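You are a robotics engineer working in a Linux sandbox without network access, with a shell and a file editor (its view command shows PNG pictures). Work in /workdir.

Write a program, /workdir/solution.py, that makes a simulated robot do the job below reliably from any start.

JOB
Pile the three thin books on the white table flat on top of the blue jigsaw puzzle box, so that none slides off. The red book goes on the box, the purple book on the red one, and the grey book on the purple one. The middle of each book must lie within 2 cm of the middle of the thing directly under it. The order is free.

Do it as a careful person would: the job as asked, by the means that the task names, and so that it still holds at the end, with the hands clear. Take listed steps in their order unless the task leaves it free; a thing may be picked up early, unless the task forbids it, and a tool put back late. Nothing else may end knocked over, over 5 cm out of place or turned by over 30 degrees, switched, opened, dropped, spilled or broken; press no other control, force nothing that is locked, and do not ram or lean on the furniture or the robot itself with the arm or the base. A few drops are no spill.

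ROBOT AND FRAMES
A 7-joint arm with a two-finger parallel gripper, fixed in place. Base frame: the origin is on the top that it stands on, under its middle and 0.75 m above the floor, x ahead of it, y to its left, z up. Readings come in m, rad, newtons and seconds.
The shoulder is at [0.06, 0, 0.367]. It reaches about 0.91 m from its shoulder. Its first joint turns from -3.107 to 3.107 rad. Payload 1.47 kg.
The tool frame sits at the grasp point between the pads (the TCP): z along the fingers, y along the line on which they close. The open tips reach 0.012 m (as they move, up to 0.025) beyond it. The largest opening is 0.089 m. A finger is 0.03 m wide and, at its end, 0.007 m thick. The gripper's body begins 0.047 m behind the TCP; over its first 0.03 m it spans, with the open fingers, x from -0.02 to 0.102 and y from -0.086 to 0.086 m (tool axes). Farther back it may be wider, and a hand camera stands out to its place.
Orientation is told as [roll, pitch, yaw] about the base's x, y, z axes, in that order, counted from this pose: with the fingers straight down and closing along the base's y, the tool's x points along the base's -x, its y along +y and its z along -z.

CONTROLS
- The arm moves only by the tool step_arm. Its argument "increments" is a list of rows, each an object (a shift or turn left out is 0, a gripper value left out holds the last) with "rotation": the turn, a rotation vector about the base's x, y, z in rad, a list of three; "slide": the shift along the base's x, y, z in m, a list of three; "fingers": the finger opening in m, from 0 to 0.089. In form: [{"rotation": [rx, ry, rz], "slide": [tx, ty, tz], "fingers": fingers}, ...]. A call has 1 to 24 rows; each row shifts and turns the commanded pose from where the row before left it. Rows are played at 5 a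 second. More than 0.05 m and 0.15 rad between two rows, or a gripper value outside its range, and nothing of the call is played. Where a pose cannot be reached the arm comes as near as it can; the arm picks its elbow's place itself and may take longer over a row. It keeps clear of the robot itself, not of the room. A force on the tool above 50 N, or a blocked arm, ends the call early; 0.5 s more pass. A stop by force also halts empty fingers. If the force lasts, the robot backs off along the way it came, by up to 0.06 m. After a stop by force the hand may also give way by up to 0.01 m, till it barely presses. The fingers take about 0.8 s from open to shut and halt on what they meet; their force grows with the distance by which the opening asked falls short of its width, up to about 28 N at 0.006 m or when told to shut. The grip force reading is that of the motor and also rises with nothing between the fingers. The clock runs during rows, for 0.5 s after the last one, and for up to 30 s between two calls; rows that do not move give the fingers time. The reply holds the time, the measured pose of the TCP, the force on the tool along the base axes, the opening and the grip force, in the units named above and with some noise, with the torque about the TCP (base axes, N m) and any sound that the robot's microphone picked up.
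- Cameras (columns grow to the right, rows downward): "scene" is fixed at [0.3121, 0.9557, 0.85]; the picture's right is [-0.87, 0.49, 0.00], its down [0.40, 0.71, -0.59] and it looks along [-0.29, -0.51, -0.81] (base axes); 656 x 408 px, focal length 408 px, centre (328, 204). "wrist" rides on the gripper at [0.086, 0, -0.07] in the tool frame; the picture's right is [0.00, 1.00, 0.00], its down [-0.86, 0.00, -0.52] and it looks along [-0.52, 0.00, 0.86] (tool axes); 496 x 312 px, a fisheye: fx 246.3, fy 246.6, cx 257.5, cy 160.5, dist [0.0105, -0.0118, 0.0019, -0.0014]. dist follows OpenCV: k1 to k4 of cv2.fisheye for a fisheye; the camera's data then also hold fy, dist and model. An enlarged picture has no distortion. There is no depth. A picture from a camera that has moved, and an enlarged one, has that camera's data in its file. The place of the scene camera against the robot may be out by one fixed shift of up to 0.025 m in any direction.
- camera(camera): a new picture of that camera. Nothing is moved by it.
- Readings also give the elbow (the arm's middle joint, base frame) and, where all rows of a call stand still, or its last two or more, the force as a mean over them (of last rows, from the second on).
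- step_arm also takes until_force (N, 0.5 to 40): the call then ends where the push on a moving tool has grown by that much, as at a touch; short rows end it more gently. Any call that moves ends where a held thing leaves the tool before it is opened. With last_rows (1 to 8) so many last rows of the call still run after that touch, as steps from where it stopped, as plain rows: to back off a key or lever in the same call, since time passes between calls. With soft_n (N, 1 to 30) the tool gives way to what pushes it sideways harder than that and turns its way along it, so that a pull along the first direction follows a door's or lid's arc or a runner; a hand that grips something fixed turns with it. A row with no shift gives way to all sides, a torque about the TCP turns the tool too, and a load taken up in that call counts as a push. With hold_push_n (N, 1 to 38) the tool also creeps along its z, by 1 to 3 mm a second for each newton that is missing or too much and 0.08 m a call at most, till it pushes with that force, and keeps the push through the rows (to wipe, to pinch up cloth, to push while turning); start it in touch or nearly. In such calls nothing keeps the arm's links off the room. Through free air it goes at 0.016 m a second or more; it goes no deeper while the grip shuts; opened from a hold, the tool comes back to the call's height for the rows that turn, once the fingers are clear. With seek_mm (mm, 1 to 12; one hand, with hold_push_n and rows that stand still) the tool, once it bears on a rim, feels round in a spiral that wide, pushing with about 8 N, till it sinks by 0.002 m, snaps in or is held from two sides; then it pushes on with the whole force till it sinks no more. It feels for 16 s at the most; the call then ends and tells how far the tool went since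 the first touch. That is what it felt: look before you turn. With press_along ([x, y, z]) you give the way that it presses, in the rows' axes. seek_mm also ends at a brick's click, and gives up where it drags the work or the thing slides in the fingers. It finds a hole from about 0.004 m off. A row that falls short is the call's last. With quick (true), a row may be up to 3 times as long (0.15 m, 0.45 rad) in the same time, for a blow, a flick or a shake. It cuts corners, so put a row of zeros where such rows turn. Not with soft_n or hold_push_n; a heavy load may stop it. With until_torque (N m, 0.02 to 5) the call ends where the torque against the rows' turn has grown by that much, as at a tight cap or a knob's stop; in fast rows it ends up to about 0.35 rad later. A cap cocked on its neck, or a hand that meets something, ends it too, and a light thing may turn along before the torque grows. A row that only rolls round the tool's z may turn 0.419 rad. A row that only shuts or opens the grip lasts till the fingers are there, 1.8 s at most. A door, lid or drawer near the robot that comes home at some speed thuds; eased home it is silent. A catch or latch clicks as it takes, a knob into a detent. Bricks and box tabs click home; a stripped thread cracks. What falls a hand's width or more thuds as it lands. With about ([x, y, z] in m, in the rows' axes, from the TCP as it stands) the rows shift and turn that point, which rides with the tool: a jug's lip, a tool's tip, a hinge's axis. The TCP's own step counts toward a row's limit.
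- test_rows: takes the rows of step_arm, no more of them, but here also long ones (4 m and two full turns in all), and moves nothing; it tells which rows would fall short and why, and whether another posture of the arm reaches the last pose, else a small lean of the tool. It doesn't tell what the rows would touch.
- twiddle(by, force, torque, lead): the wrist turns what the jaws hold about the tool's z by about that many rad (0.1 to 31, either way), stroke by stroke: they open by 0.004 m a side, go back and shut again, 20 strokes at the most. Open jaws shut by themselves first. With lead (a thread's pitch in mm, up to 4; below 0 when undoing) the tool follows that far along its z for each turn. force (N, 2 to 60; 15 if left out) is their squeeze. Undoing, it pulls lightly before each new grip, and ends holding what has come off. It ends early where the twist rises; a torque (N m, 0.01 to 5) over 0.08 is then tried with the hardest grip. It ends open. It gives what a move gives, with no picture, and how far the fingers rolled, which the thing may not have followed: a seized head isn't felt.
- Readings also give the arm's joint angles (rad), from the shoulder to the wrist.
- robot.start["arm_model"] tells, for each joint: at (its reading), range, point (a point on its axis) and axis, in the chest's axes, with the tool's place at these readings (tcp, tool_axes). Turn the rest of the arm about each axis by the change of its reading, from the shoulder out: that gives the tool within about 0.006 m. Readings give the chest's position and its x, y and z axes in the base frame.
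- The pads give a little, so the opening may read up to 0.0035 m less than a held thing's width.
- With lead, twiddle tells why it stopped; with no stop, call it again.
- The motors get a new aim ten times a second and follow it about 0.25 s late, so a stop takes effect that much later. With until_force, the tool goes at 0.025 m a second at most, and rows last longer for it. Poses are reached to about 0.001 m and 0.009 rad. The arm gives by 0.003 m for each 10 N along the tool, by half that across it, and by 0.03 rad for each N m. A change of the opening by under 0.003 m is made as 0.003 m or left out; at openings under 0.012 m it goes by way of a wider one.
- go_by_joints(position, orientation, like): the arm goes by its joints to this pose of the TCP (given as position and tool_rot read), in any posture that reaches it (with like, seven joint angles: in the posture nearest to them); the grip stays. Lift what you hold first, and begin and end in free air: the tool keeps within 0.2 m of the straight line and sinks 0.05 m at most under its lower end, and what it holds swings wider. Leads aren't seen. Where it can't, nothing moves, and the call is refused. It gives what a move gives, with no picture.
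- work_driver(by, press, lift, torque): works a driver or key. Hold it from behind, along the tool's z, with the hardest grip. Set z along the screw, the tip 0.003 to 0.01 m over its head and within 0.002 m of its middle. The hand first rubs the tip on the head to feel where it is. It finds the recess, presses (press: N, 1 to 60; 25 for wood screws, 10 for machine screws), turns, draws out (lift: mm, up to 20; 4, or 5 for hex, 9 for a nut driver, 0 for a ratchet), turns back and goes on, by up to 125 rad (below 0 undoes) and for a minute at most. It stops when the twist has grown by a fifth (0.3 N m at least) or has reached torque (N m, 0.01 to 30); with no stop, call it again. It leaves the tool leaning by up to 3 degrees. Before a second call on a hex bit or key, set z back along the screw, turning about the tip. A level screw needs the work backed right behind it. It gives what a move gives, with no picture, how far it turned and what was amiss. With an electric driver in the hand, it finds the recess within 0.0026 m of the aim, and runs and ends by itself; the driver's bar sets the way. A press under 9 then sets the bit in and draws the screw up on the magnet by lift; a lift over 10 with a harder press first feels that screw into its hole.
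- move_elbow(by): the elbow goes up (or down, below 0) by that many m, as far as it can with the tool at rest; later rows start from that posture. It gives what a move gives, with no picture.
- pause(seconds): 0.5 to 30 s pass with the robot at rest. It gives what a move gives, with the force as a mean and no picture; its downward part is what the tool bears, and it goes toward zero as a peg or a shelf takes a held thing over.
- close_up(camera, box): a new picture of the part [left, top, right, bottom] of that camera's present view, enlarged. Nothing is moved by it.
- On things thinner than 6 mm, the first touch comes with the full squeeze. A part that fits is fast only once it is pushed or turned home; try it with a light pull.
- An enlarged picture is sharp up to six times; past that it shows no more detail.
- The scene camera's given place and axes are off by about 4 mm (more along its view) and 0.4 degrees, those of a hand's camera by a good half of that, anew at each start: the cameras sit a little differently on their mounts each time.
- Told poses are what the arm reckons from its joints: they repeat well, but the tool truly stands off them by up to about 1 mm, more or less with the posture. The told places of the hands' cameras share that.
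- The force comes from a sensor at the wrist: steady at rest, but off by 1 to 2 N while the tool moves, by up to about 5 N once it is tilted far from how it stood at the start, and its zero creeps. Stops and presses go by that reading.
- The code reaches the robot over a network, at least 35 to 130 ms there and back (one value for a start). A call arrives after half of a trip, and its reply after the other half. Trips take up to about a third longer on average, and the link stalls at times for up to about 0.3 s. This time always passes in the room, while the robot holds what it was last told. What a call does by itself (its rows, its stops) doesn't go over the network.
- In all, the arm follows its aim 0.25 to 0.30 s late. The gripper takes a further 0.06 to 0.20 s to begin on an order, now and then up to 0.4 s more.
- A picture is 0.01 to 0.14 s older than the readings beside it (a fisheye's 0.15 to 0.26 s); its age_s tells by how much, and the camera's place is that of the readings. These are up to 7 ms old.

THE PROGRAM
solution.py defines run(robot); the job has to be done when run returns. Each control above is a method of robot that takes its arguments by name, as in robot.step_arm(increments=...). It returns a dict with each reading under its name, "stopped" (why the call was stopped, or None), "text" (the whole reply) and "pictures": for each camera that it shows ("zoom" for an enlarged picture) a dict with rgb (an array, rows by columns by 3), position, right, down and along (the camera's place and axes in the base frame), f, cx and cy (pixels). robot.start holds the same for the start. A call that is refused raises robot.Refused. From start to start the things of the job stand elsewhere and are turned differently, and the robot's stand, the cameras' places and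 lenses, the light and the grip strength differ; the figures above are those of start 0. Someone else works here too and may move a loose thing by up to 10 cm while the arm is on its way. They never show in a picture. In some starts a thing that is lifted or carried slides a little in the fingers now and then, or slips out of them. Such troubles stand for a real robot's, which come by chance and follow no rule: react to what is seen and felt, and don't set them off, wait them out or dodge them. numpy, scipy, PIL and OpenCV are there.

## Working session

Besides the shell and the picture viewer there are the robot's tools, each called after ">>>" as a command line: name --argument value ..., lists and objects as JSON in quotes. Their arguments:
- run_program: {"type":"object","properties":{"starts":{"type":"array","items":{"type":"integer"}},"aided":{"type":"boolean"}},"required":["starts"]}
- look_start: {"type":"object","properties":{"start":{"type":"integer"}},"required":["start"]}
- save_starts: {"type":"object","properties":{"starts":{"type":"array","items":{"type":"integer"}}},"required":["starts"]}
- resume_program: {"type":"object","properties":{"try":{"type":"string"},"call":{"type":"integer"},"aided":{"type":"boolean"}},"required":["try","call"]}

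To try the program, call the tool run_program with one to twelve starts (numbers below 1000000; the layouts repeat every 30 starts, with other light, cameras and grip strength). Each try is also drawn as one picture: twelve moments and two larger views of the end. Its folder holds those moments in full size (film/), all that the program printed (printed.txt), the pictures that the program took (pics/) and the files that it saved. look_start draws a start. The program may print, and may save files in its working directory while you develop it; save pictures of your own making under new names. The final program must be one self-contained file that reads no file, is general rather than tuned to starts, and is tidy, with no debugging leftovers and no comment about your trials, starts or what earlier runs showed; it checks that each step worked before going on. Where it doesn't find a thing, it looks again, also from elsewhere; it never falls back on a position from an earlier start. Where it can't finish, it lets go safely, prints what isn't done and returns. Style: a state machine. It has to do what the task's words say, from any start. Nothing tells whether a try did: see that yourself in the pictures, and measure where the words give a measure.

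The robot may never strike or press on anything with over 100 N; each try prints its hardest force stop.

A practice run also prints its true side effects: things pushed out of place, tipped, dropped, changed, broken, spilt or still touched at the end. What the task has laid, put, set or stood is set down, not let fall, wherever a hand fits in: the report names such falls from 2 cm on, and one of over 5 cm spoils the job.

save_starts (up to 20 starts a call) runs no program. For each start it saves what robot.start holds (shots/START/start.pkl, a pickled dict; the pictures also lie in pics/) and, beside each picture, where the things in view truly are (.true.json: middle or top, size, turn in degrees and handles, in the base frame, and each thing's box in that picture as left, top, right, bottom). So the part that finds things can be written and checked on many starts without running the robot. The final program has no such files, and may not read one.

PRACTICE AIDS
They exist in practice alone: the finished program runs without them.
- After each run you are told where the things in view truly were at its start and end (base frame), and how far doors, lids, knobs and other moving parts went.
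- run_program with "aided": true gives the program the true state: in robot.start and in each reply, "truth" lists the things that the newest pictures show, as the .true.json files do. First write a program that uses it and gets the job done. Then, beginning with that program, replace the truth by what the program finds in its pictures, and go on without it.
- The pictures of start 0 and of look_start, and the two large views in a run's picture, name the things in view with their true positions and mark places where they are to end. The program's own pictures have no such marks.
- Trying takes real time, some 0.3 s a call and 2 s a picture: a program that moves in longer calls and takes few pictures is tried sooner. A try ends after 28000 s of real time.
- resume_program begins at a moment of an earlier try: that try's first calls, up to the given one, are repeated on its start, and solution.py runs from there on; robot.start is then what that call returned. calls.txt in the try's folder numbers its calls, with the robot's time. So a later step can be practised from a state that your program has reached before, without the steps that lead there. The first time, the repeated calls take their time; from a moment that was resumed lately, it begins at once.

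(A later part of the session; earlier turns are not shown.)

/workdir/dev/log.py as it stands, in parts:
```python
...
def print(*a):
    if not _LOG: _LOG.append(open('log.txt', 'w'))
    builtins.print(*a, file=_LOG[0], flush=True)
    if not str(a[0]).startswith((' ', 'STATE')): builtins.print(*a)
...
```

```bash
cd /workdir && cat dev/log.py && ls runs | tail -30 && grep -n "hold_push\|centre\b" runs/*_start259/log.txt | cut -c1-260 | head -60
```

```text
# ---- development logging
import pickle, time, functools, sys
np.set_printoptions(precision=4, suppress=True, linewidth=200)
import builtins
_LOG = []
def print(*a):
    if not _LOG: _LOG.append(open('log.txt', 'w'))
    builtins.print(*a, file=_LOG[0], flush=True)
    if not str(a[0]).startswith((' ', 'STATE')): builtins.print(*a)
_call = Arm.call
TRUTH = {}
KEY = {'mou': 'red book', 'gar': 'purple book', 'des': 'grey book', 'f j': 'jigsaw box'}
JOB = []
def _logged(self, control, **a):
    try:
        r = _call(self, control, **a)
    except Setback as e:
        print('    !', e); raise
    extra = {k: v for k, v in a.items() if k in ('until_force', 'hold_push_n', 'camera')}
    if 'increments' in a: extra['n'] = len(a['increments'])
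    if 'like' in a: extra['dq'] = round(float(np.abs(np.array(a['like']) - r['joint angles']).max()), 2)
    print('    %5.1f %s %s p%s r%s F%s M%s w%.4f g%.0f q%s %s' % (r['clock'], control, extra, r['position'], r['tool_rot'], r['ft_force'], r['moment'], r['gripper_width'], r['grasp_force'], np.round(r['joint angles'], 2).tolist(), ('STOP ' + r['stopped'][:150]) if r['stopped'] else ''), *[f'SOUND {l}' for l in r['text'].split('\n') if 'sound' in l.lower() or 'thud' in l.lower() or 'heard' in l.lower()])
    return r
Arm.call = _logged
def _view(self, camera, shift):
    r = self.robot.camera(camera=camera)
    things = r.get('truth') or []
    things = things if isinstance(things, list) else things['things']
    now = {KEY[t['name'][5:8]]: t for t in things if t['name'][:2] == 'bo'}
    TRUTH.update(now)
    _view.n += 1
    print('      picture', _view.n, camera, [(k[:3], t['centre'], t['tilt']) for k, t in now.items()])
    room = JOB[0].room if JOB else None
    pickle.dump(dict(camera=camera, picture=r['pictures'][camera], reading={k: v for k, v in self.reading.items() if k != 'pictures'}, shift=shift.copy(), own_axes=True, truth=now,
                     state=STATE[-1] if STATE else '', things=room and {k: (t.centre, t.axes) for k, t in room.things.items()}, edge=room and (room.out, room.offset)), open('view%03d.pkl' % _view.n, 'wb'))
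    return View(r['pictures'][camera], self.reading, shift)
_view.n = 0
Arm.view = _view
STATE = []
def _wrap_state(name):
    f = getattr(Job, name)
    @functools.wraps(f)
    def g(self):
        if not JOB: JOB.append(self)
        STATE.append(name); t0 = time.process_time()
        print('STATE', name, self.rank)
        try:
            return f(self)
        finally:
            print('  END %s cpu %.1f' % (name, time.process_time() - t0), ' '.join('%s%s %.0f%s' % (k[:3], np.round(t.centre, 3), np.degrees(t.yaw), ' err%s' % np.round(1000 * (t.centre - TRUTH[k]['centre'])).astype(int) if k in TRUTH else '') for k, t in self.room.things.items()))
            if name == 'survey' and self.room.out is not None: print('  EDGE %.2f %.4f shift' % (np.degrees(bearing(self.room.out)), self.room.offset), self.eyes.shifts)
    setattr(Job, name, g)
for _n in 'survey locate plan slide grasp lift carry lay centre inspect review recover put_back search slide_off let_go'.split():
    if hasattr(Job, _n): _wrap_state(_n)
_match = match_edges
def match_edges(thing, views, blocks, span):
    fit, score = _match(thing, views, blocks, span)
    if sys._getframe(1).f_code.co_name == 'measure_pile': print('        edges %s -> %s %.1f score %.2f moved %.0f' % (thing.name[:3], np.round(fit.centre, 3), np.degrees(fit.yaw), score, 1000 * flat_distance(fit.centre, thing.centre)))
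    return fit, score
_refine = refine
def refine(thing, views, blocks, span):
    fit, score = _refine(thing, views, blocks, span)
    print('        refine %s span %.3f -> %s %.1f score %.2f moved %.0f' % (thing.name[:3], span, np.round(fit.centre, 3), np.degrees(fit.yaw), score, 1000 * flat_distance(fit.centre, thing.centre)))
    return fit, score
028_start237
028_start238
028_start239
028_start240
028_start243
028_start244
029_start235
029_start241
029_start242
029_start245
029_start246
029_start247
029_start248
029_start249
029_start250
029_start251
029_start257
029_start258
030_start252
030_start253
030_start254
030_start255
030_start256
030_start259
030_start260
030_start261
030_start262
030_start263
030_start264
030_start265
79:     50.9 step_arm {'hold_push_n': 13.0, 'n': 6} p[0.4889, 0.1659, 0.0494] r[-0.002, 0.187, -2.773] F[-0.7, 0.3, 10.4] M[-0.03, 0.1, -0.05] w0.0000 g20 q[0.34, 0.52, 0.01, 2.41, -0.07, 0.03, 0.05] 
80:     51.8 step_arm {'hold_push_n': 13.0, 'n': 1} p[0.4888, 0.1658, 0.0494] r[-0.003, 0.192, -2.773] F[1.8, 1.6, 10.8] M[-0.04, 0.07, -0.05] w0.0000 g20 q[0.34, 0.52, 0.02, 2.41, -0.07, 0.02, 0.05] 
149:STATE centre 0
156:    119.1 step_arm {'hold_push_n': 13.0, 'n': 12} p[0.4176, 0.5794, 0.1089] r[0.005, 0.176, -2.164] F[0.9, -2.1, 12.7] M[-0.12, 0.07, 0.01] w0.0000 g20 q[1.27, 0.91, -0.33, 1.43, 0.38, 0.68, -0.17] 
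157:    120.0 step_arm {'hold_push_n': 13.0, 'n': 1} p[0.4171, 0.579, 0.1092] r[0.009, 0.189, -2.164] F[5.4, 2.4, 9.4] M[0.02, -0.03, 0.02] w0.0000 g21 q[1.28, 0.9, -0.33, 1.45, 0.38, 0.66, -0.17] 
164:  END centre cpu 0.5 red[0.413 0.558 0.072] 1 pur[ 0.291 -0.007  0.012] 45 jig[0.405 0.56  0.03 ] -13 gre[0.648 0.35  0.011] 45
165:STATE centre 0
172:    131.9 step_arm {'hold_push_n': 13.0, 'n': 4} p[0.4191, 0.5678, 0.1091] r[0.012, 0.174, -2.131] F[3.7, -6.3, 13.0] M[-0.27, -0.04, 0.06] w0.0000 g20 q[1.3, 0.89, -0.37, 1.48, 0.43, 0.67, -0.25] 
173:    132.7 step_arm {'hold_push_n': 13.0, 'n': 1} p[0.404, 0.5766, 0.109] r[0.0, 0.18, -2.124] F[-1.9, 1.6, 12.2] M[-0.03, 0.13, 0.04] w0.0000 g20 q[1.32, 0.89, -0.36, 1.49, 0.43, 0.66, -0.24] 
180:  END centre cpu 0.5 red[0.399 0.566 0.072] 1 pur[ 0.291 -0.007  0.012] 45 jig[0.405 0.561 0.03 ] -13 gre[0.648 0.35  0.011] 45
181:STATE centre 0
188:    145.1 step_arm {'hold_push_n': 13.0, 'n': 4} p[0.4056, 0.5766, 0.1087] r[-0.007, 0.178, -2.115] F[-6.9, 2.3, 12.6] M[-0.05, 0.23, -0.06] w0.0000 g20 q[1.29, 0.88, -0.34, 1.48, 0.42, 0.66, -0.24] 
189:    145.9 step_arm {'hold_push_n': 13.0, 'n': 1} p[0.4202, 0.5649, 0.1092] r[0.007, 0.182, -2.121] F[1.9, -0.9, 11.8] M[-0.14, 0.02, -0.02] w0.0000 g20 q[1.28, 0.88, -0.35, 1.5, 0.42, 0.65, -0.26] 
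196:  END centre cpu 0.4 red[0.413 0.555 0.072] 0 pur[ 0.291 -0.007  0.012] 45 jig[0.405 0.56  0.03 ] -13 gre[0.648 0.35  0.011] 45
223:    168.2 step_arm {'hold_push_n': 13.0, 'n': 6} p[0.3091, -0.0151, 0.0495] r[0.0, 0.164, 3.077] F[-3.9, 3.7, 14.5] M[0.07, 0.27, -0.05] w0.0000 g20 q[0.25, 0.32, -0.12, 2.67, 2.62, 0.01, -2.41] 
224:    169.0 step_arm {'hold_push_n': 13.0, 'n': 1} p[0.3112, -0.0181, 0.0491] r[0.0, 0.167, 3.079] F[-2.0, 3.1, 11.0] M[0.02, 0.13, 0.0] w0.0000 g20 q[0.24, 0.32, -0.12, 2.67, 2.6, 0.01, -2.41] 
302:STATE centre 1
309:    249.7 step_arm {'hold_push_n': 13.0, 'n': 9} p[0.4333, 0.5709, 0.1321] r[0.007, 0.179, -2.159] F[0.2, -6.5, 14.7] M[-0.3, 0.09, 0.0] w0.0000 g20 q[1.22, 0.86, -0.3, 1.43, 0.32, 0.71, -0.17] 
310:    250.6 step_arm {'hold_push_n': 13.0, 'n': 1} p[0.4239, 0.5772, 0.1318] r[0.002, 0.187, -2.152] F[-1.9, 0.8, 12.3] M[-0.08, 0.12, 0.01] w0.0000 g20 q[1.23, 0.86, -0.29, 1.44, 0.32, 0.7, -0.16] 
318:  END centre cpu 0.7 red[0.413 0.554 0.072] 0 pur[0.408 0.561 0.094] -13 jig[0.405 0.56  0.03 ] -13 gre[0.648 0.35  0.011] 45
319:STATE centre 1
326:    262.7 step_arm {'hold_push_n': 13.0, 'n': 4} p[0.416, 0.5707, 0.132] r[-0.007, 0.181, -2.127] F[-4.5, 4.1, 11.5] M[-0.04, 0.2, -0.07] w0.0000 g20 q[1.25, 0.83, -0.31, 1.49, 0.36, 0.69, -0.22] 
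327:    263.5 step_arm {'hold_push_n': 13.0, 'n': 1} p[0.4233, 0.5601, 0.1321] r[0.0, 0.181, -2.129] F[-0.5, 1.2, 12.0] M[-0.12, 0.06, 0.03] w0.0000 g20 q[1.24, 0.82, -0.31, 1.52, 0.36, 0.68, -0.23] 
335:  END centre cpu 0.7 red[0.413 0.554 0.072] 0 pur[0.416 0.551 0.094] -7 jig[0.405 0.56  0.03 ] -13 gre[0.648 0.35  0.011] 45
354:    281.8 step_arm {'hold_push_n': 13.0, 'n': 17} p[0.5863, 0.2675, 0.0485] r[-0.002, 0.192, -2.646] F[2.6, 4.5, 12.5] M[0.0, 0.06, -0.04] w0.0000 g19 q[0.14, 0.8, 0.31, 1.86, -0.58, 0.36, 0.37] 
355:    282.6 step_arm {'hold_push_n': 13.0, 'n': 1} p[0.5818, 0.2591, 0.0485] r[0.002, 0.19, -2.647] F[2.6, 1.9, 13.9] M[-0.09, 0.06, 0.0] w0.0000 g20 q[0.13, 0.79, 0.31, 1.9, -0.58, 0.34, 0.38] 
422:STATE centre 2
429:    354.2 step_arm {'hold_push_n': 13.0, 'n': 8} p[0.4247, 0.5698, 0.1538] r[0.001, 0.18, -2.159] F[-2.2, -4.4, 14.1] M[-0.23, 0.08, 0.05] w0.0000 g21 q[1.23, 0.8, -0.3, 1.47, 0.3, 0.73, -0.16] 
438:  END centre cpu 0.9 red[0.413 0.554 0.072] 0 pur[0.416 0.551 0.094] -7 jig[0.406 0.56  0.03 ] -13 gre[0.415 0.551 0.117] -18
```

```bash
cd /workdir && cat src/10_model.py src/20_room.py
```

```text
"""Pile three books on the jigsaw box: red, then purple, then grey.

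A book is too wide to be gripped from above. So each one is slid, under the fingertips, until it juts
out over the table's edge, taken there with a level hand, laid on the pile with the gripped strip
jutting out, and slid to the middle. A state machine runs these steps and checks each of them.
"""
import collections
import copy
import itertools

import cv2
import numpy as np
from scipy.ndimage import gaussian_filter1d, grey_opening, maximum_filter
from scipy.optimize import linprog
from scipy.spatial.transform import Rotation

# ---------------------------------------------------------------- geometry

UP, LEVEL = np.array([0.0, 0.0, 1.0]), np.array([1.0, 1.0, 0.0])
TOOL_DOWN = np.diag([-1.0, 1.0, -1.0])


def rot(axis, angle):
    """Rotation matrices about the x (0), y (1) or z (2) axis."""
    angle = np.asarray(angle, float)
    i, j = (axis + 1) % 3, (axis + 2) % 3
    r = np.zeros(angle.shape + (3, 3))
    r[..., axis, axis] = 1
    r[..., i, i] = r[..., j, j] = np.cos(angle)
    r[..., j, i] = np.sin(angle)
    r[..., i, j] = -np.sin(angle)
    return r


def wrap(angle, period=2 * np.pi):
    return (angle + period / 2) % period - period / 2


def direction(angle):
    return np.array([np.cos(angle), np.sin(angle), 0.0])


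def bearing(v):
    return np.arctan2(v[1], v[0])


def flat_distance(a, b):
    return float(np.hypot(a[0] - b[0], a[1] - b[1]))


def turn_between(r_from, r_to):
    return Rotation.from_matrix(r_to @ r_from.T).as_rotvec()


def turned(vector):
    return Rotation.from_rotvec(vector).as_matrix()


def level_hand(heading, side):
    """Tool axes with level fingers that close vertically; side 1 has the camera on their left."""
    return rot(2, heading) @ np.array([[0, 0, 1.0], [side, 0, 0], [0, side, 0]])


def hanging_hand(heading, lean):
    """Tool axes with the fingers down, leaning out along a heading, and the camera on that side."""
    return rot(2, heading) @ rot(1, -lean) @ np.diag([1.0, -1.0, -1.0])


class Block:
    """A cuboid; its axes are its length, width and height."""

    def __init__(self, centre, size, yaw=0.0):
        self.centre = np.array(centre, float)
        self.half = np.array(size, float) / 2
        self.axes = rot(2, yaw)

    @property
    def yaw(self):
        return bearing(self.axes[:, 0])

    @property
    def top(self):
        return self.centre[2] + self.half[2]

    @property
    def bottom(self):
        return self.centre[2] - self.half[2]

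    @property
    def is_level(self):
        return self.axes[2, 2] > 0.9995

    @property
    def corners(self):
        return self.grid([-1, 1], [-1, 1], [-1, 1])

    def posed(self, centre, axes):
        other = copy.copy(self)
        other.centre, other.axes = np.array(centre, float), axes
        return other

    def moved(self, shift):
        return self.posed(self.centre + shift, self.axes)

    def tipped(self, hinge, turn):
        return self.posed(hinge + turned(turn) @ (self.centre - hinge), turned(turn) @ self.axes)

    def local(self, points):
        return (points - self.centre) @ self.axes

    def grid(self, xs, ys, zs):
        """Points given as fractions of the half sizes."""
        return self.centre + (np.array(list(itertools.product(xs, ys, zs))) * self.half) @ self.axes.T

    def distance(self, points):
        d = np.abs(self.local(points)) - self.half
        return np.linalg.norm(np.maximum(d, 0), axis=-1) + np.minimum(d.max(-1), 0)

    def inset(self, points):
        """How far points lie inside the outline, seen from above."""
        return (self.half[:2] - np.abs(self.local(points)[..., :2])).min(-1)

    def hides(self, eye, points, grow):
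        start, ray = self.local(eye), (points - eye) @ self.axes + 1e-9
        a, b = (-self.half - grow - start) / ray, (self.half + grow - start) / ray
        near, far = np.minimum(a, b).max(-1), np.maximum(a, b).min(-1)
        return (near < far) & (near < 1) & (far > 0)


class Thing(Block):
    """A book or the box, with its colour as `likeness` takes it."""

    def __init__(self, name, size, colour):
        super().__init__([0, 0, size[2] / 2], size)
        self.name, self.colour = name, colour

    def lying(self, xy, yaw, floor):
        return self.posed([xy[0], xy[1], floor + self.half[2]], rot(2, yaw))


BOX = Thing("jigsaw box", (0.27, 0.19, 0.06), (131, 30, 0.26))
BOOKS = (Thing("red book", (0.2, 0.148, 0.023), (-9, 22, 0.36)),
         Thing("purple book", (0.2, 0.136, 0.023), (54, 32, 0.16)),
         Thing("grey book", (0.19, 0.146, 0.022), None))
PILE = (BOX,) + BOOKS
FLOOR_COLOUR = (-44, 25, 0.18)

# ---------------------------------------------------------------- the arm

SHOULDER = np.array([0.06, 0.0, 0.367])
UPPER_ARM = np.array([0.0525, 0.0, 0.293])
FOREARM = np.array([-0.0775, 0.0, 0.3425])
WRIST_TO_TCP = np.array([-0.076, 0.0, 0.2468])
JOINT_LIMITS = np.array([[-2.9, 2.9], [-1.9, 1.9], [-2.9, 2.9], [0.75, 2.85],
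                         [-2.85, 2.85], [-1.0, 2.45], [-2.9, 2.9]])
HAND_CAMERA = np.array([0.086, 0.0, -0.07])
OPEN = 0.089
LINK_BALLS = {
    "upper": [(-0.045, 0, -0.08, 0.058), (0, 0.015, -0.01, 0.06), (0, -0.04, 0, 0.053)],
    "elbow": [(0, -0.08, 0, 0.053), (-0.035, -0.082, 0.04, 0.045), (-0.07, -0.078, 0.08, 0.047),
              (-0.0775, -0.04, 0.09, 0.046), (-0.0775, 0.004, 0.1, 0.05), (-0.0775, 0, 0.14, 0.046)],
    "fore": [(0, 0, -0.16, 0.05), (0, -0.05, -0.11, 0.04), (0, -0.08, -0.055, 0.04), (0, -0.075, 0, 0.05),
             (0, -0.03, 0, 0.047)],
    "wrist": [(0, 0.005, 0, 0.053), (-0.04, 0, 0.02, 0.05), (-0.076, 0, -0.018, 0.048), (-0.076, 0, 0.04, 0.044)],
}


def forward(q):
    """Origin and axes of the links and the tool, for one posture or many."""
    q = np.asarray(q, float)
    r3 = rot(2, q[..., 0]) @ rot(1, q[..., 1]) @ rot(2, q[..., 2])
    r4 = r3 @ rot(1, q[..., 3])
    r5 = r4 @ rot(2, q[..., 4])
    r6 = r5 @ rot(1, q[..., 5])
    elbow = SHOULDER + r3 @ UPPER_ARM
    wrist = elbow + r4 @ FOREARM
    return {"upper": (elbow, r3), "elbow": (elbow, r4), "fore": (wrist, r5), "wrist": (wrist, r6),
            "tool": (wrist + r6 @ WRIST_TO_TCP, r6 @ rot(2, q[..., 6] + np.pi))}


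def postures(position, axes):
    """Elbow-up postures that reach a tool pose, solved in closed form for many angles of joint 7."""
    q7 = np.linspace(-2.85, 2.85, 191)
    r6 = axes @ rot(2, -q7 - np.pi)
    reach = position - r6 @ WRIST_TO_TCP - SHOULDER
    a, b = np.linalg.norm(UPPER_ARM), np.linalg.norm(FOREARM)
    straight = np.arctan2(UPPER_ARM[0], UPPER_ARM[2]) - np.arctan2(FOREARM[0], FOREARM[2])
    found = []
    with np.errstate(invalid="ignore"):
        q4 = straight + np.arccos(((reach ** 2).sum(1) - a * a - b * b) / (2 * a * b))
        in4 = rot(1, -q4) @ UPPER_ARM + FOREARM
        in6 = np.einsum("nji,nj->ni", r6, reach)
        spread = np.arccos(in4[:, 2] / np.hypot(in6[:, 0], in6[:, 2]))
        for branch in (1, -1):
            q6 = wrap(branch * spread - np.arctan2(in6[:, 0], in6[:, 2]))
            in5 = np.einsum("nij,nj->ni", rot(1, q6), in6)
            q5 = wrap(np.arctan2(0, in4[:, 0]) - np.arctan2(in5[:, 1], in5[:, 0]))
            r3 = r6 @ rot(1, -q6) @ rot(2, -q5) @ rot(1, -q4)
            for s in (1, -1):
                q1 = np.arctan2(s * r3[:, 1, 2], s * r3[:, 0, 2])
                q3 = np.arctan2(s * r3[:, 2, 1], -s * r3[:, 2, 0])
                found.append(np.stack([q1, s * np.arccos(r3[:, 2, 2]), q3, q4, q5, q6, q7], 1))
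    q = np.concatenate(found)
    return q[((q > JOINT_LIMITS[:, 0]) & (q < JOINT_LIMITS[:, 1])).all(1) & (np.abs(q[:, 2]) < 1.5)]


def fingertip(opening):
    """How far the tips reach beyond the TCP."""
    return np.sqrt(0.055 ** 2 - (opening / 2 - 0.009) ** 2) - 0.03


def hand_balls(opening):
    """Balls (x, y, z, radius) that make up the hand, in tool axes; the twelve of the pads come first."""
    tip, pad, knuckle = fingertip(opening), opening / 2, 0.0545 + 0.37 * opening
    balls = [(x, s * (pad + 0.0035), tip - back, 0.0035)
             for s in (1, -1) for x in (0.0125, -0.0125) for back in (0.0025, 0.019, 0.035)]
    for s in (1, -1):
        balls += [(0, s * (pad + 0.007), tip - 0.016, 0.007), (0, s * (pad + 0.009), tip - 0.033, 0.009),
                  (0, s * (pad + 0.018), tip - 0.054, 0.017), (0, s * (knuckle - 0.009), -0.047, 0.009),
                  (0, s * (knuckle - 0.014), -0.066, 0.011), (0, s * 0.031, -0.069, 0.023),
                  (0, s * 0.022, -0.098, 0.031), (0, s * 0.012, -0.128, 0.039)]
    balls += [(0, 0, -0.069, 0.023), (0, 0, -0.165, 0.042), (0, -0.045, -0.163, 0.014),
              (0.09, 0, -0.076, 0.021), (0.058, 0, -0.098, 0.014), (-0.052, 0, -0.095, 0.03)]
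    return np.array(balls)


def placed_balls(origin, axes, balls):
    balls = np.asarray(balls, float)
    return origin[..., None, :] + balls[:, :3] @ np.swapaxes(axes, -1, -2), balls[:, 3]


def link_balls(q):
    frames = forward(q)
    parts = [placed_balls(*frames[name], balls) for name, balls in LINK_BALLS.items()]
    return np.concatenate([c for c, _ in parts], -2), np.concatenate([r for _, r in parts])

# ---------------------------------------------------------------- the room

STAND = [Block((-0.005, 0.04, 0.05), (0.29, 0.36, 0.1)), Block((0.06, 0, 0.25), (0.14, 0.14, 0.38)),
         Block((-0.11, 0.17, 0.6), (0.07, 0.07, 1.2))]
FREE_DEPTH = 0.6  # the table is free this far in from its front edge; behind that stand other things
TABLE_DEPTH = 0.85
CLUTTER_HEIGHT = 0.17
ROOM_BEHIND = 0.18  # how far the arm may go behind its stand, along the table


class Room:
    """What is known of the table and of the things on it."""

    def __init__(self):
        self.things = {}
        self.out = self.along = self.offset = None
        self.furniture = [Block((0, 0, CLUTTER_HEIGHT - 0.5), (4, 4, 1))]

    def set_edge(self, out, offset):
        self.out, self.offset = out, offset
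        along = np.cross(UP, out)
        self.along = along * np.sign(sum(thing.centre @ along for thing in self.things.values()))

        def slab(depth, place, top):
            centre = self.point(place + 2, depth + 2) + UP * (top - 2)
            return Block(centre, (4, 4, 4), bearing(out))

        self.furniture = [slab(0, -2, 0), slab(FREE_DEPTH, -2, CLUTTER_HEIGHT), slab(TABLE_DEPTH, -2, 2),
                          slab(-2, -4 - ROOM_BEHIND, 2)]

    def point(self, place, depth):
        return self.along * place + self.out * (self.offset - depth)

    def depth(self, points):
        return self.offset - points @ self.out

    def in_work_area(self, points):
        free = (STAND[0].inset(points) < -0.04) & (np.linalg.norm(points, axis=-1) < 1.0)
        if self.out is None:
            return free
        return free & (self.depth(points) > 0) & (self.depth(points) < FREE_DEPTH) & (points @ self.along > 0)

    def others(self, *things):
        names = [thing.name for thing in things]
        return [thing for thing in self.things.values() if thing.name not in names]

    def obstacles(self, *but):
        return self.furniture + STAND + self.others(*but)

    def under(self, thing):
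        """The thing that another lies flat on, or None."""
        return next((other for other in self.others(thing)
                     if abs(other.top - thing.bottom) < 0.003 and other.inset(thing.centre) > 0), None)

    def riders(self, thing):
        """The things that are piled on a thing."""
        above = [other for other in self.others(thing) if self.under(other) is thing]
        return above + [rider for other in above for rider in self.riders(other)]

    def pile(self):
        """The box and what is piled on it, from the top down."""
        box = self.things[BOX.name]
        return sorted([box] + self.riders(box), key=lambda thing: -thing.top)

    def footing(self, thing, points):
        """How far points lie inside the outline of what a thing lies on."""
        support = self.under(thing)
        return self.depth(points) if support is None else support.inset(points)

    def is_free(self, thing):
        """Whether a thing can be where it is without reaching into another."""
        steps = np.linspace(-0.85, 0.85, 9)
        return all(other.distance(thing.grid(steps, steps, [0])).min() > -0.002 for other in self.others(thing))

    def settled(self, thing, overlap=0.002):
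        """A thing as it comes to rest where it is: flat on the table, or on others that it overlaps, or leaning."""
        flat, steps = thing.lying(thing.centre, thing.yaw, 0.0), np.linspace(-1, 1, 25)
        points = flat.grid(steps, steps, [-1])
        beneath = [other for other in self.others(thing, *self.riders(thing)) if other.is_level] + STAND[:1]
        floor = np.max([block.top * (block.inset(points) > overlap) for block in beneath], axis=0)
        terms = np.c_[(points - flat.centre)[:, :2], np.ones(len(points))]
        slope_x, slope_y, height = linprog(UP, -terms, -floor, bounds=(None, None)).x  # the lowest plane over them
        angle = np.arctan(np.hypot(slope_x, slope_y))
        tilt = turned(angle * direction(np.arctan2(-slope_x, slope_y)))
        return thing.posed(flat.centre * LEVEL + UP * (height + thing.half[2] / np.cos(angle)), tilt @ flat.axes)

    def lookouts(self, scene):
        """Points from above which the hand camera sees all of the place where the work is."""
        if self.out is not None:
            return [self.point(place, depth) for depth in (0.08, 0.38) for place in (0.28, 0.5, 0.7)]
        middle = scene.eye - scene.axes[:, 2] * scene.eye[2] / scene.axes[2, 2]
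        return [middle] + [middle + 0.15 * direction(angle) for angle in np.arange(4) * np.pi / 2]

    def move(self, thing, target):
        """Put a thing to a new place, with what is piled on it."""
        for rider in self.riders(thing):
            self.things[rider.name] = held_at(in_tool(rider, (thing.centre, thing.axes)), (target.centre, target.axes))
        self.things[thing.name] = target

    def with_thing(self, thing):
        other = copy.copy(self)
        other.things = {**self.things, thing.name: thing}
        return other

    def without(self, *things):
        other = copy.copy(self)
        other.things = {thing.name: thing for thing in self.others(*things)}
        return other


def gap(centres, radii, blocks):
    """The least distance between balls and blocks."""
    return np.min([(block.distance(centres) - radii).min(-1) for block in blocks], axis=0)


def hand_gap(pose, opening, blocks):
    return gap(*placed_balls(*pose, hand_balls(opening)), blocks)


def held_at(held, pose):
    """Where a thing, given in tool axes, is when the tool has this pose."""
    return held.posed(pose[0] + pose[1] @ held.centre, pose[1] @ held.axes)


def in_tool(thing, pose):
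    return thing.posed((thing.centre - pose[0]) @ pose[1], pose[1].T @ thing.axes)


def tool_at(held, thing):
    """The pose of the tool that puts a thing, given in tool axes, to a place."""
    axes = thing.axes @ held.axes.T
    return thing.centre - axes @ held.centre, axes


def shifted(pose, shift):
    return pose[0] + shift, pose[1]
```

```bash
cd /workdir && sed -n 149,197p runs/030_start259/log.txt | cut -c1-220; cat runs/030_start259/calls.txt | sed -n 75,95p | cut -c1-400
```

```text
STATE centre 0
    110.6 go_by_joints {'dq': 0.02} p[0.4307, 0.5076, 0.1593] r[-0.003, 0.174, -2.164] F[-0.2, 0.2, -0.1] M[-0.03, -0.02, -0.01] w0.0575 g0 q[1.27, 0.66, -0.39, 1.72, 0.4, 0.66, -0.29] 
    112.0 step_arm {'n': 1} p[0.4304, 0.5077, 0.1595] r[-0.003, 0.176, -2.164] F[0.0, 0.0, -0.2] M[0.01, -0.01, 0.0] w0.0000 g21 q[1.27, 0.66, -0.39, 1.72, 0.39, 0.65, -0.29] 
    115.9 step_arm {'until_force': 4, 'n': 15} p[0.4312, 0.5077, 0.1095] r[-0.002, 0.176, -2.166] F[0.3, 0.1, 0.5] M[-0.02, 0.04, 0.0] w0.0000 g21 q[1.23, 0.76, -0.33, 1.71, 0.43, 0.56, -0.31] STOP stopped in row 15: the
      picture 24 scene []
        refine gre span 0.006 -> [0.647 0.352 0.011] 45.1 score 0.78 moved 2
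      picture 25 wrist []
    119.1 step_arm {'hold_push_n': 13.0, 'n': 12} p[0.4176, 0.5794, 0.1089] r[0.005, 0.176, -2.164] F[0.9, -2.1, 12.7] M[-0.12, 0.07, 0.01] w0.0000 g20 q[1.27, 0.91, -0.33, 1.43, 0.38, 0.68, -0.17] 
    120.0 step_arm {'hold_push_n': 13.0, 'n': 1} p[0.4171, 0.579, 0.1092] r[0.009, 0.189, -2.164] F[5.4, 2.4, 9.4] M[0.02, -0.03, 0.02] w0.0000 g21 q[1.28, 0.9, -0.33, 1.45, 0.38, 0.66, -0.17] 
    121.4 step_arm {'n': 4} p[0.4097, 0.5754, 0.1483] r[0.007, 0.174, -2.165] F[0.3, 0.0, -0.1] M[0.01, 0.04, 0.0] w0.0000 g22 q[1.3, 0.82, -0.35, 1.48, 0.35, 0.73, -0.14] 
    123.0 go_by_joints {'dq': 0.02} p[0.3799, 0.5139, 0.2675] r[-0.002, 0.367, -2.129] F[-0.1, -0.1, 0.1] M[0.01, 0.0, -0.02] w0.0000 g21 q[1.0, 0.29, 0.02, 1.98, -0.01, 0.5, 0.01] 
    124.0 pause {} p[0.3802, 0.5142, 0.2671] r[-0.002, 0.363, -2.129] F[0.0, -0.1, 0.1] M[0.01, 0.01, 0.0] w0.0000 g21 q[1.0, 0.3, 0.02, 1.98, -0.01, 0.51, 0.0] 
      picture 26 wrist []
        refine red span 0.025 -> [0.413 0.558 0.072] 0.8 score 0.93 moved 5
        edges jig -> [0.405 0.56  0.03 ] -12.6 score 0.94 moved 0
  END centre cpu 0.5 red[0.413 0.558 0.072] 1 pur[ 0.291 -0.007  0.012] 45 jig[0.405 0.56  0.03 ] -13 gre[0.648 0.35  0.011] 45
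STATE centre 0
    125.7 go_by_joints {'dq': 0.04} p[0.4178, 0.5676, 0.1594] r[-0.002, 0.176, -2.128] F[-0.2, 0.0, -0.5] M[0.01, -0.05, 0.0] w0.0000 g21 q[1.32, 0.8, -0.41, 1.49, 0.42, 0.76, -0.25] 
    126.5 step_arm {'n': 1} p[0.4179, 0.5671, 0.1595] r[-0.002, 0.178, -2.128] F[0.0, -0.2, -0.1] M[0.03, 0.0, 0.01] w0.0000 g21 q[1.32, 0.8, -0.41, 1.49, 0.42, 0.75, -0.25] 
    130.2 step_arm {'until_force': 4, 'n': 15} p[0.4189, 0.567, 0.1091] r[0.004, 0.169, -2.126] F[-1.4, -2.5, 5.0] M[-0.13, 0.1, 0.0] w0.0000 g21 q[1.29, 0.89, -0.37, 1.48, 0.44, 0.68, -0.26] STOP stopped in row 15: the 
      picture 27 scene []
        refine gre span 0.006 -> [0.647 0.352 0.011] 45.2 score 0.78 moved 2
      picture 28 wrist []
    131.9 step_arm {'hold_push_n': 13.0, 'n': 4} p[0.4191, 0.5678, 0.1091] r[0.012, 0.174, -2.131] F[3.7, -6.3, 13.0] M[-0.27, -0.04, 0.06] w0.0000 g20 q[1.3, 0.89, -0.37, 1.48, 0.43, 0.67, -0.25] 
    132.7 step_arm {'hold_push_n': 13.0, 'n': 1} p[0.404, 0.5766, 0.109] r[0.0, 0.18, -2.124] F[-1.9, 1.6, 12.2] M[-0.03, 0.13, 0.04] w0.0000 g20 q[1.32, 0.89, -0.36, 1.49, 0.43, 0.66, -0.24] 
    134.1 step_arm {'n': 4} p[0.4037, 0.5713, 0.1488] r[0.004, 0.173, -2.133] F[0.2, -0.1, -0.4] M[0.03, 0.01, 0.01] w0.0000 g21 q[1.33, 0.8, -0.39, 1.51, 0.39, 0.73, -0.21] 
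    135.8 go_by_joints {'dq': 0.02} p[0.3697, 0.5196, 0.267] r[-0.002, 0.365, -2.112] F[-0.1, -0.1, -0.3] M[0.03, -0.02, 0.0] w0.0000 g21 q[1.06, 0.29, -0.02, 1.98, 0.02, 0.5, -0.01] 
    136.9 pause {} p[0.3699, 0.5198, 0.2666] r[-0.003, 0.365, -2.112] F[0.0, 0.0, -0.1] M[0.02, -0.01, 0.0] w0.0000 g21 q[1.06, 0.29, -0.02, 1.98, 0.02, 0.5, -0.01] 
      picture 29 wrist []
        refine red span 0.025 -> [0.399 0.566 0.072] 1.0 score 0.93 moved 1
        edges jig -> [0.405 0.561 0.03 ] -12.9 score 0.92 moved 0
  END centre cpu 0.5 red[0.399 0.566 0.072] 1 pur[ 0.291 -0.007  0.012] 45 jig[0.405 0.561 0.03 ] -13 gre[0.648 0.35  0.011] 45
STATE centre 0
    138.8 go_by_joints {'dq': 0.03} p[0.4042, 0.5757, 0.1598] r[-0.002, 0.175, -2.115] F[0.3, 0.0, -0.1] M[0.0, 0.04, 0.01] w0.0000 g21 q[1.33, 0.8, -0.39, 1.49, 0.4, 0.76, -0.22] 
    139.6 step_arm {'n': 1} p[0.404, 0.5757, 0.1596] r[-0.002, 0.176, -2.115] F[0.2, 0.1, 0.0] M[-0.02, 0.03, 0.0] w0.0000 g21 q[1.33, 0.8, -0.39, 1.49, 0.4, 0.75, -0.22] 
    143.3 step_arm {'until_force': 4, 'n': 15} p[0.4045, 0.5753, 0.1091] r[-0.002, 0.175, -2.115] F[-0.3, -0.6, 2.3] M[0.0, 0.01, 0.01] w0.0000 g21 q[1.3, 0.88, -0.35, 1.48, 0.42, 0.67, -0.24] STOP stopped in row 15: the
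      picture 30 scene []
        refine gre span 0.006 -> [0.647 0.352 0.011] 45.2 score 0.78 moved 2
      picture 31 wrist []
    145.1 step_arm {'hold_push_n': 13.0, 'n': 4} p[0.4056, 0.5766, 0.1087] r[-0.007, 0.178, -2.115] F[-6.9, 2.3, 12.6] M[-0.05, 0.23, -0.06] w0.0000 g20 q[1.29, 0.88, -0.34, 1.48, 0.42, 0.66, -0.24] 
    145.9 step_arm {'hold_push_n': 13.0, 'n': 1} p[0.4202, 0.5649, 0.1092] r[0.007, 0.182, -2.121] F[1.9, -0.9, 11.8] M[-0.14, 0.02, -0.02] w0.0000 g20 q[1.28, 0.88, -0.35, 1.5, 0.42, 0.65, -0.26] 
    147.4 step_arm {'n': 4} p[0.4155, 0.562, 0.1488] r[0.0, 0.176, -2.121] F[0.0, -0.3, -0.2] M[0.05, 0.01, 0.0] w0.0000 g21 q[1.29, 0.79, -0.36, 1.53, 0.38, 0.71, -0.24] 
    148.9 go_by_joints {'dq': 0.02} p[0.3847, 0.5095, 0.2672] r[0.002, 0.367, -2.141] F[0.0, -0.3, 0.0] M[0.05, 0.02, 0.01] w0.0000 g21 q[0.98, 0.29, 0.02, 1.99, -0.02, 0.5, 0.02] 
    149.9 pause {} p[0.3848, 0.5095, 0.2667] r[0.0, 0.363, -2.141] F[0.0, -0.2, -0.1] M[0.04, 0.01, 0.01] w0.0000 g21 q[0.98, 0.29, 0.02, 1.98, -0.01, 0.51, 0.01] 
      picture 32 wrist []
        refine red span 0.025 -> [0.413 0.555 0.072] 0.5 score 0.93 moved 1
        edges jig -> [0.405 0.56  0.03 ] -12.9 score 0.87 moved 1
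  END centre cpu 0.4 red[0.413 0.555 0.072] 0 pur[ 0.291 -0.007  0.012] 45 jig[0.405 0.56  0.03 ] -13 gre[0.648 0.35  0.011] 45
STATE locate 1
75 98.8 s pause
76 100.2 s step_arm
77 102.1 s step_arm
78 104.1 s go_by_joints
79 105.9 s go_by_joints
80 107.8 s go_by_joints
81 108.8 s pause
82 108.9 s camera
83 110.6 s go_by_joints
84 112.0 s step_arm
85 115.9 s step_arm
86 115.9 s camera
87 116.1 s camera
88 119.1 s step_arm
89 120.0 s step_arm
90 121.4 s step_arm
91 123.0 s go_by_joints
92 124.0 s pause
93 124.0 s camera
94 125.7 s go_by_joints
95 126.5 s step_arm
```

```bash
cd /workdir && sed -n 95,102p runs/030_start259/calls.txt && cp solution.py dev/solution_030.py && cat > solution.py <<'EOF'
import numpy as np
def run(robot):
    press = {"hold_push_n": 13.0, "press_along": [0, 0, -1]}
    def go(rows, label):
        r = robot.step_arm(increments=[{"slide": list(map(float, s))} for s in rows], **press)
        print(label, r['clock'], np.round(1000 * (np.array(r['position']) - p0), 1), r['ft_force'], r['stopped'])
        return np.array(r['position'])
    p0 = np.array(robot.pause(seconds=0.5)['position'])
    z = np.zeros(3)
    d = np.array([-0.0075, 0.0035, 0])
    go([z, z, z, d], 'slide 8')
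    for i in range(4): go([z], 'still')
    go([z, z, z, -d, z, z, z], 'back 8 with stills')
    for i in range(3): go([z], 'still')
    go([z, z, z] + [d / 4] * 4, 'slow 8')
    for i in range(3): go([z], 'still')
    go([z, z, z] + [-d] * 3, 'back 24')
    for i in range(4): go([z], 'still')
    go([z, z, z] + [d] * 3 + [z] * 4, 'fwd 24 with stills')
    for i in range(3): go([z], 'still')
    robot.step_arm(increments=[{"slide": [0, 0, 0.02]}] * 2)
EOF
```

```text
95 126.5 s step_arm
96 130.2 s step_arm
97 130.3 s camera
98 130.4 s camera
99 131.9 s step_arm
100 132.7 s step_arm
101 134.1 s step_arm
102 135.8 s go_by_joints
```

>>> resume_program --try "030_start259" --call 98

```text
start 259: the program ran to its end; ended at 157 s after 24 calls; force stops 0; side effects: none; picture: runs/031_start259/film.png
truly, at the start (base frame, m): book mountain roads middle [0.467, 0.17, 0.012], turned 135.0 degrees; box of jigsaw puzzle middle [0.405, 0.561, 0.03], turned -13.0 degrees; book garden stories middle [0.29, -0.007, 0.012], turned 135.0 degrees; book desert cooking middle [0.647, 0.35, 0.011], turned 135.0 degrees; lid middle [0.057, 0.721, 0.159], turned 45.0 degrees; paint can middle [0.057, 0.721, 0.079], turned 45.0 degrees; white sample tile middle [-0.092, 0.587, 0.02], turned -48.0 degrees; white sample tile middle [-0.092, 0.587, 0.012], turned -47.0 degrees; white sample tile middle [-0.092, 0.587, 0.004], turned -42.0 degrees
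truly, at the end (base frame, m): book mountain roads middle [0.405, 0.566, 0.071], turned -92.0 degrees; box of jigsaw puzzle middle [0.405, 0.561, 0.03], turned -13.0 degrees; book garden stories middle [0.29, -0.007, 0.012], turned 135.0 degrees; book desert cooking middle [0.647, 0.35, 0.011], turned 135.0 degrees; lid middle [0.057, 0.721, 0.159], turned 45.0 degrees; paint can middle [0.057, 0.721, 0.079], turned 45.0 degrees; hand vacuum middle [0.46, 0.998, 0.076], turned -130.0 degrees
truly, parts that move: hand vacuum power button slides from 0 (shut) to 2 (open) mm: -0 at the start, -0 to -0 on the way, -0 at the end
slide 8 132.9 [ 0.1  0.5 -0.6] [4.1, -6.3, 13.1] None
still 133.7 [ 0.1  0.5 -0.6] [4.2, -6.3, 13.3] None
still 134.6 [ 0.1  0.5 -0.6] [4.2, -6.1, 13.1] None
still 135.4 [ 0.1  0.5 -0.6] [4.1, -6.2, 13.1] None
still 136.2 [ 0.1  0.5 -0.6] [4.1, -6.3, 13.1] None
back 8 with stills 138.3 [ 0.3  0.6 -0.7] [-3.1, -4.8, 13.2] None
still 139.1 [ 0.3  0.6 -0.7] [-3.2, -4.6, 13.3] None
still 139.9 [ 0.3  0.6 -0.7] [-2.9, -4.8, 13.2] None
still 140.8 [ 0.3  0.6 -0.7] [-3.2, -4.7, 13.3] None
slow 8 142.8 [-0.1  0.8 -0.6] [4.5, -5.2, 11.6] None
still 143.6 [-0.1  0.8 -0.6] [4.0, -6.1, 12.9] None
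still 144.4 [-0.1  0.9 -0.6] [3.9, -6.1, 12.9] None
still 145.3 [-0.1  0.9 -0.6] [4.0, -6.1, 12.9] None
back 24 147.1 [10.6 -0.6 -0.4] [-6.4, 1.9, 13.0] None
still 147.9 [10.6 -0.7 -0.4] [-6.5, 2.4, 12.7] None
still 148.8 [10.6 -0.7 -0.4] [-6.4, 2.4, 12.6] None
still 149.6 [10.6 -0.7 -0.4] [-6.6, 2.2, 12.7] None
still 150.4 [10.6 -0.7 -0.4] [-6.5, 2.3, 12.8] None
fwd 24 with stills 153.0 [-7.7  8.2 -0.6] [-1.8, 0.4, 13.3] None
still 153.9 [-7.6  8.2 -0.6] [-1.8, 0.3, 13.2] None
still 154.7 [-7.6  8.2 -0.6] [-1.8, 0.1, 13.2] None
still 155.5 [-7.6  8.2 -0.6] [-1.8, 0.4, 13.3] None
```

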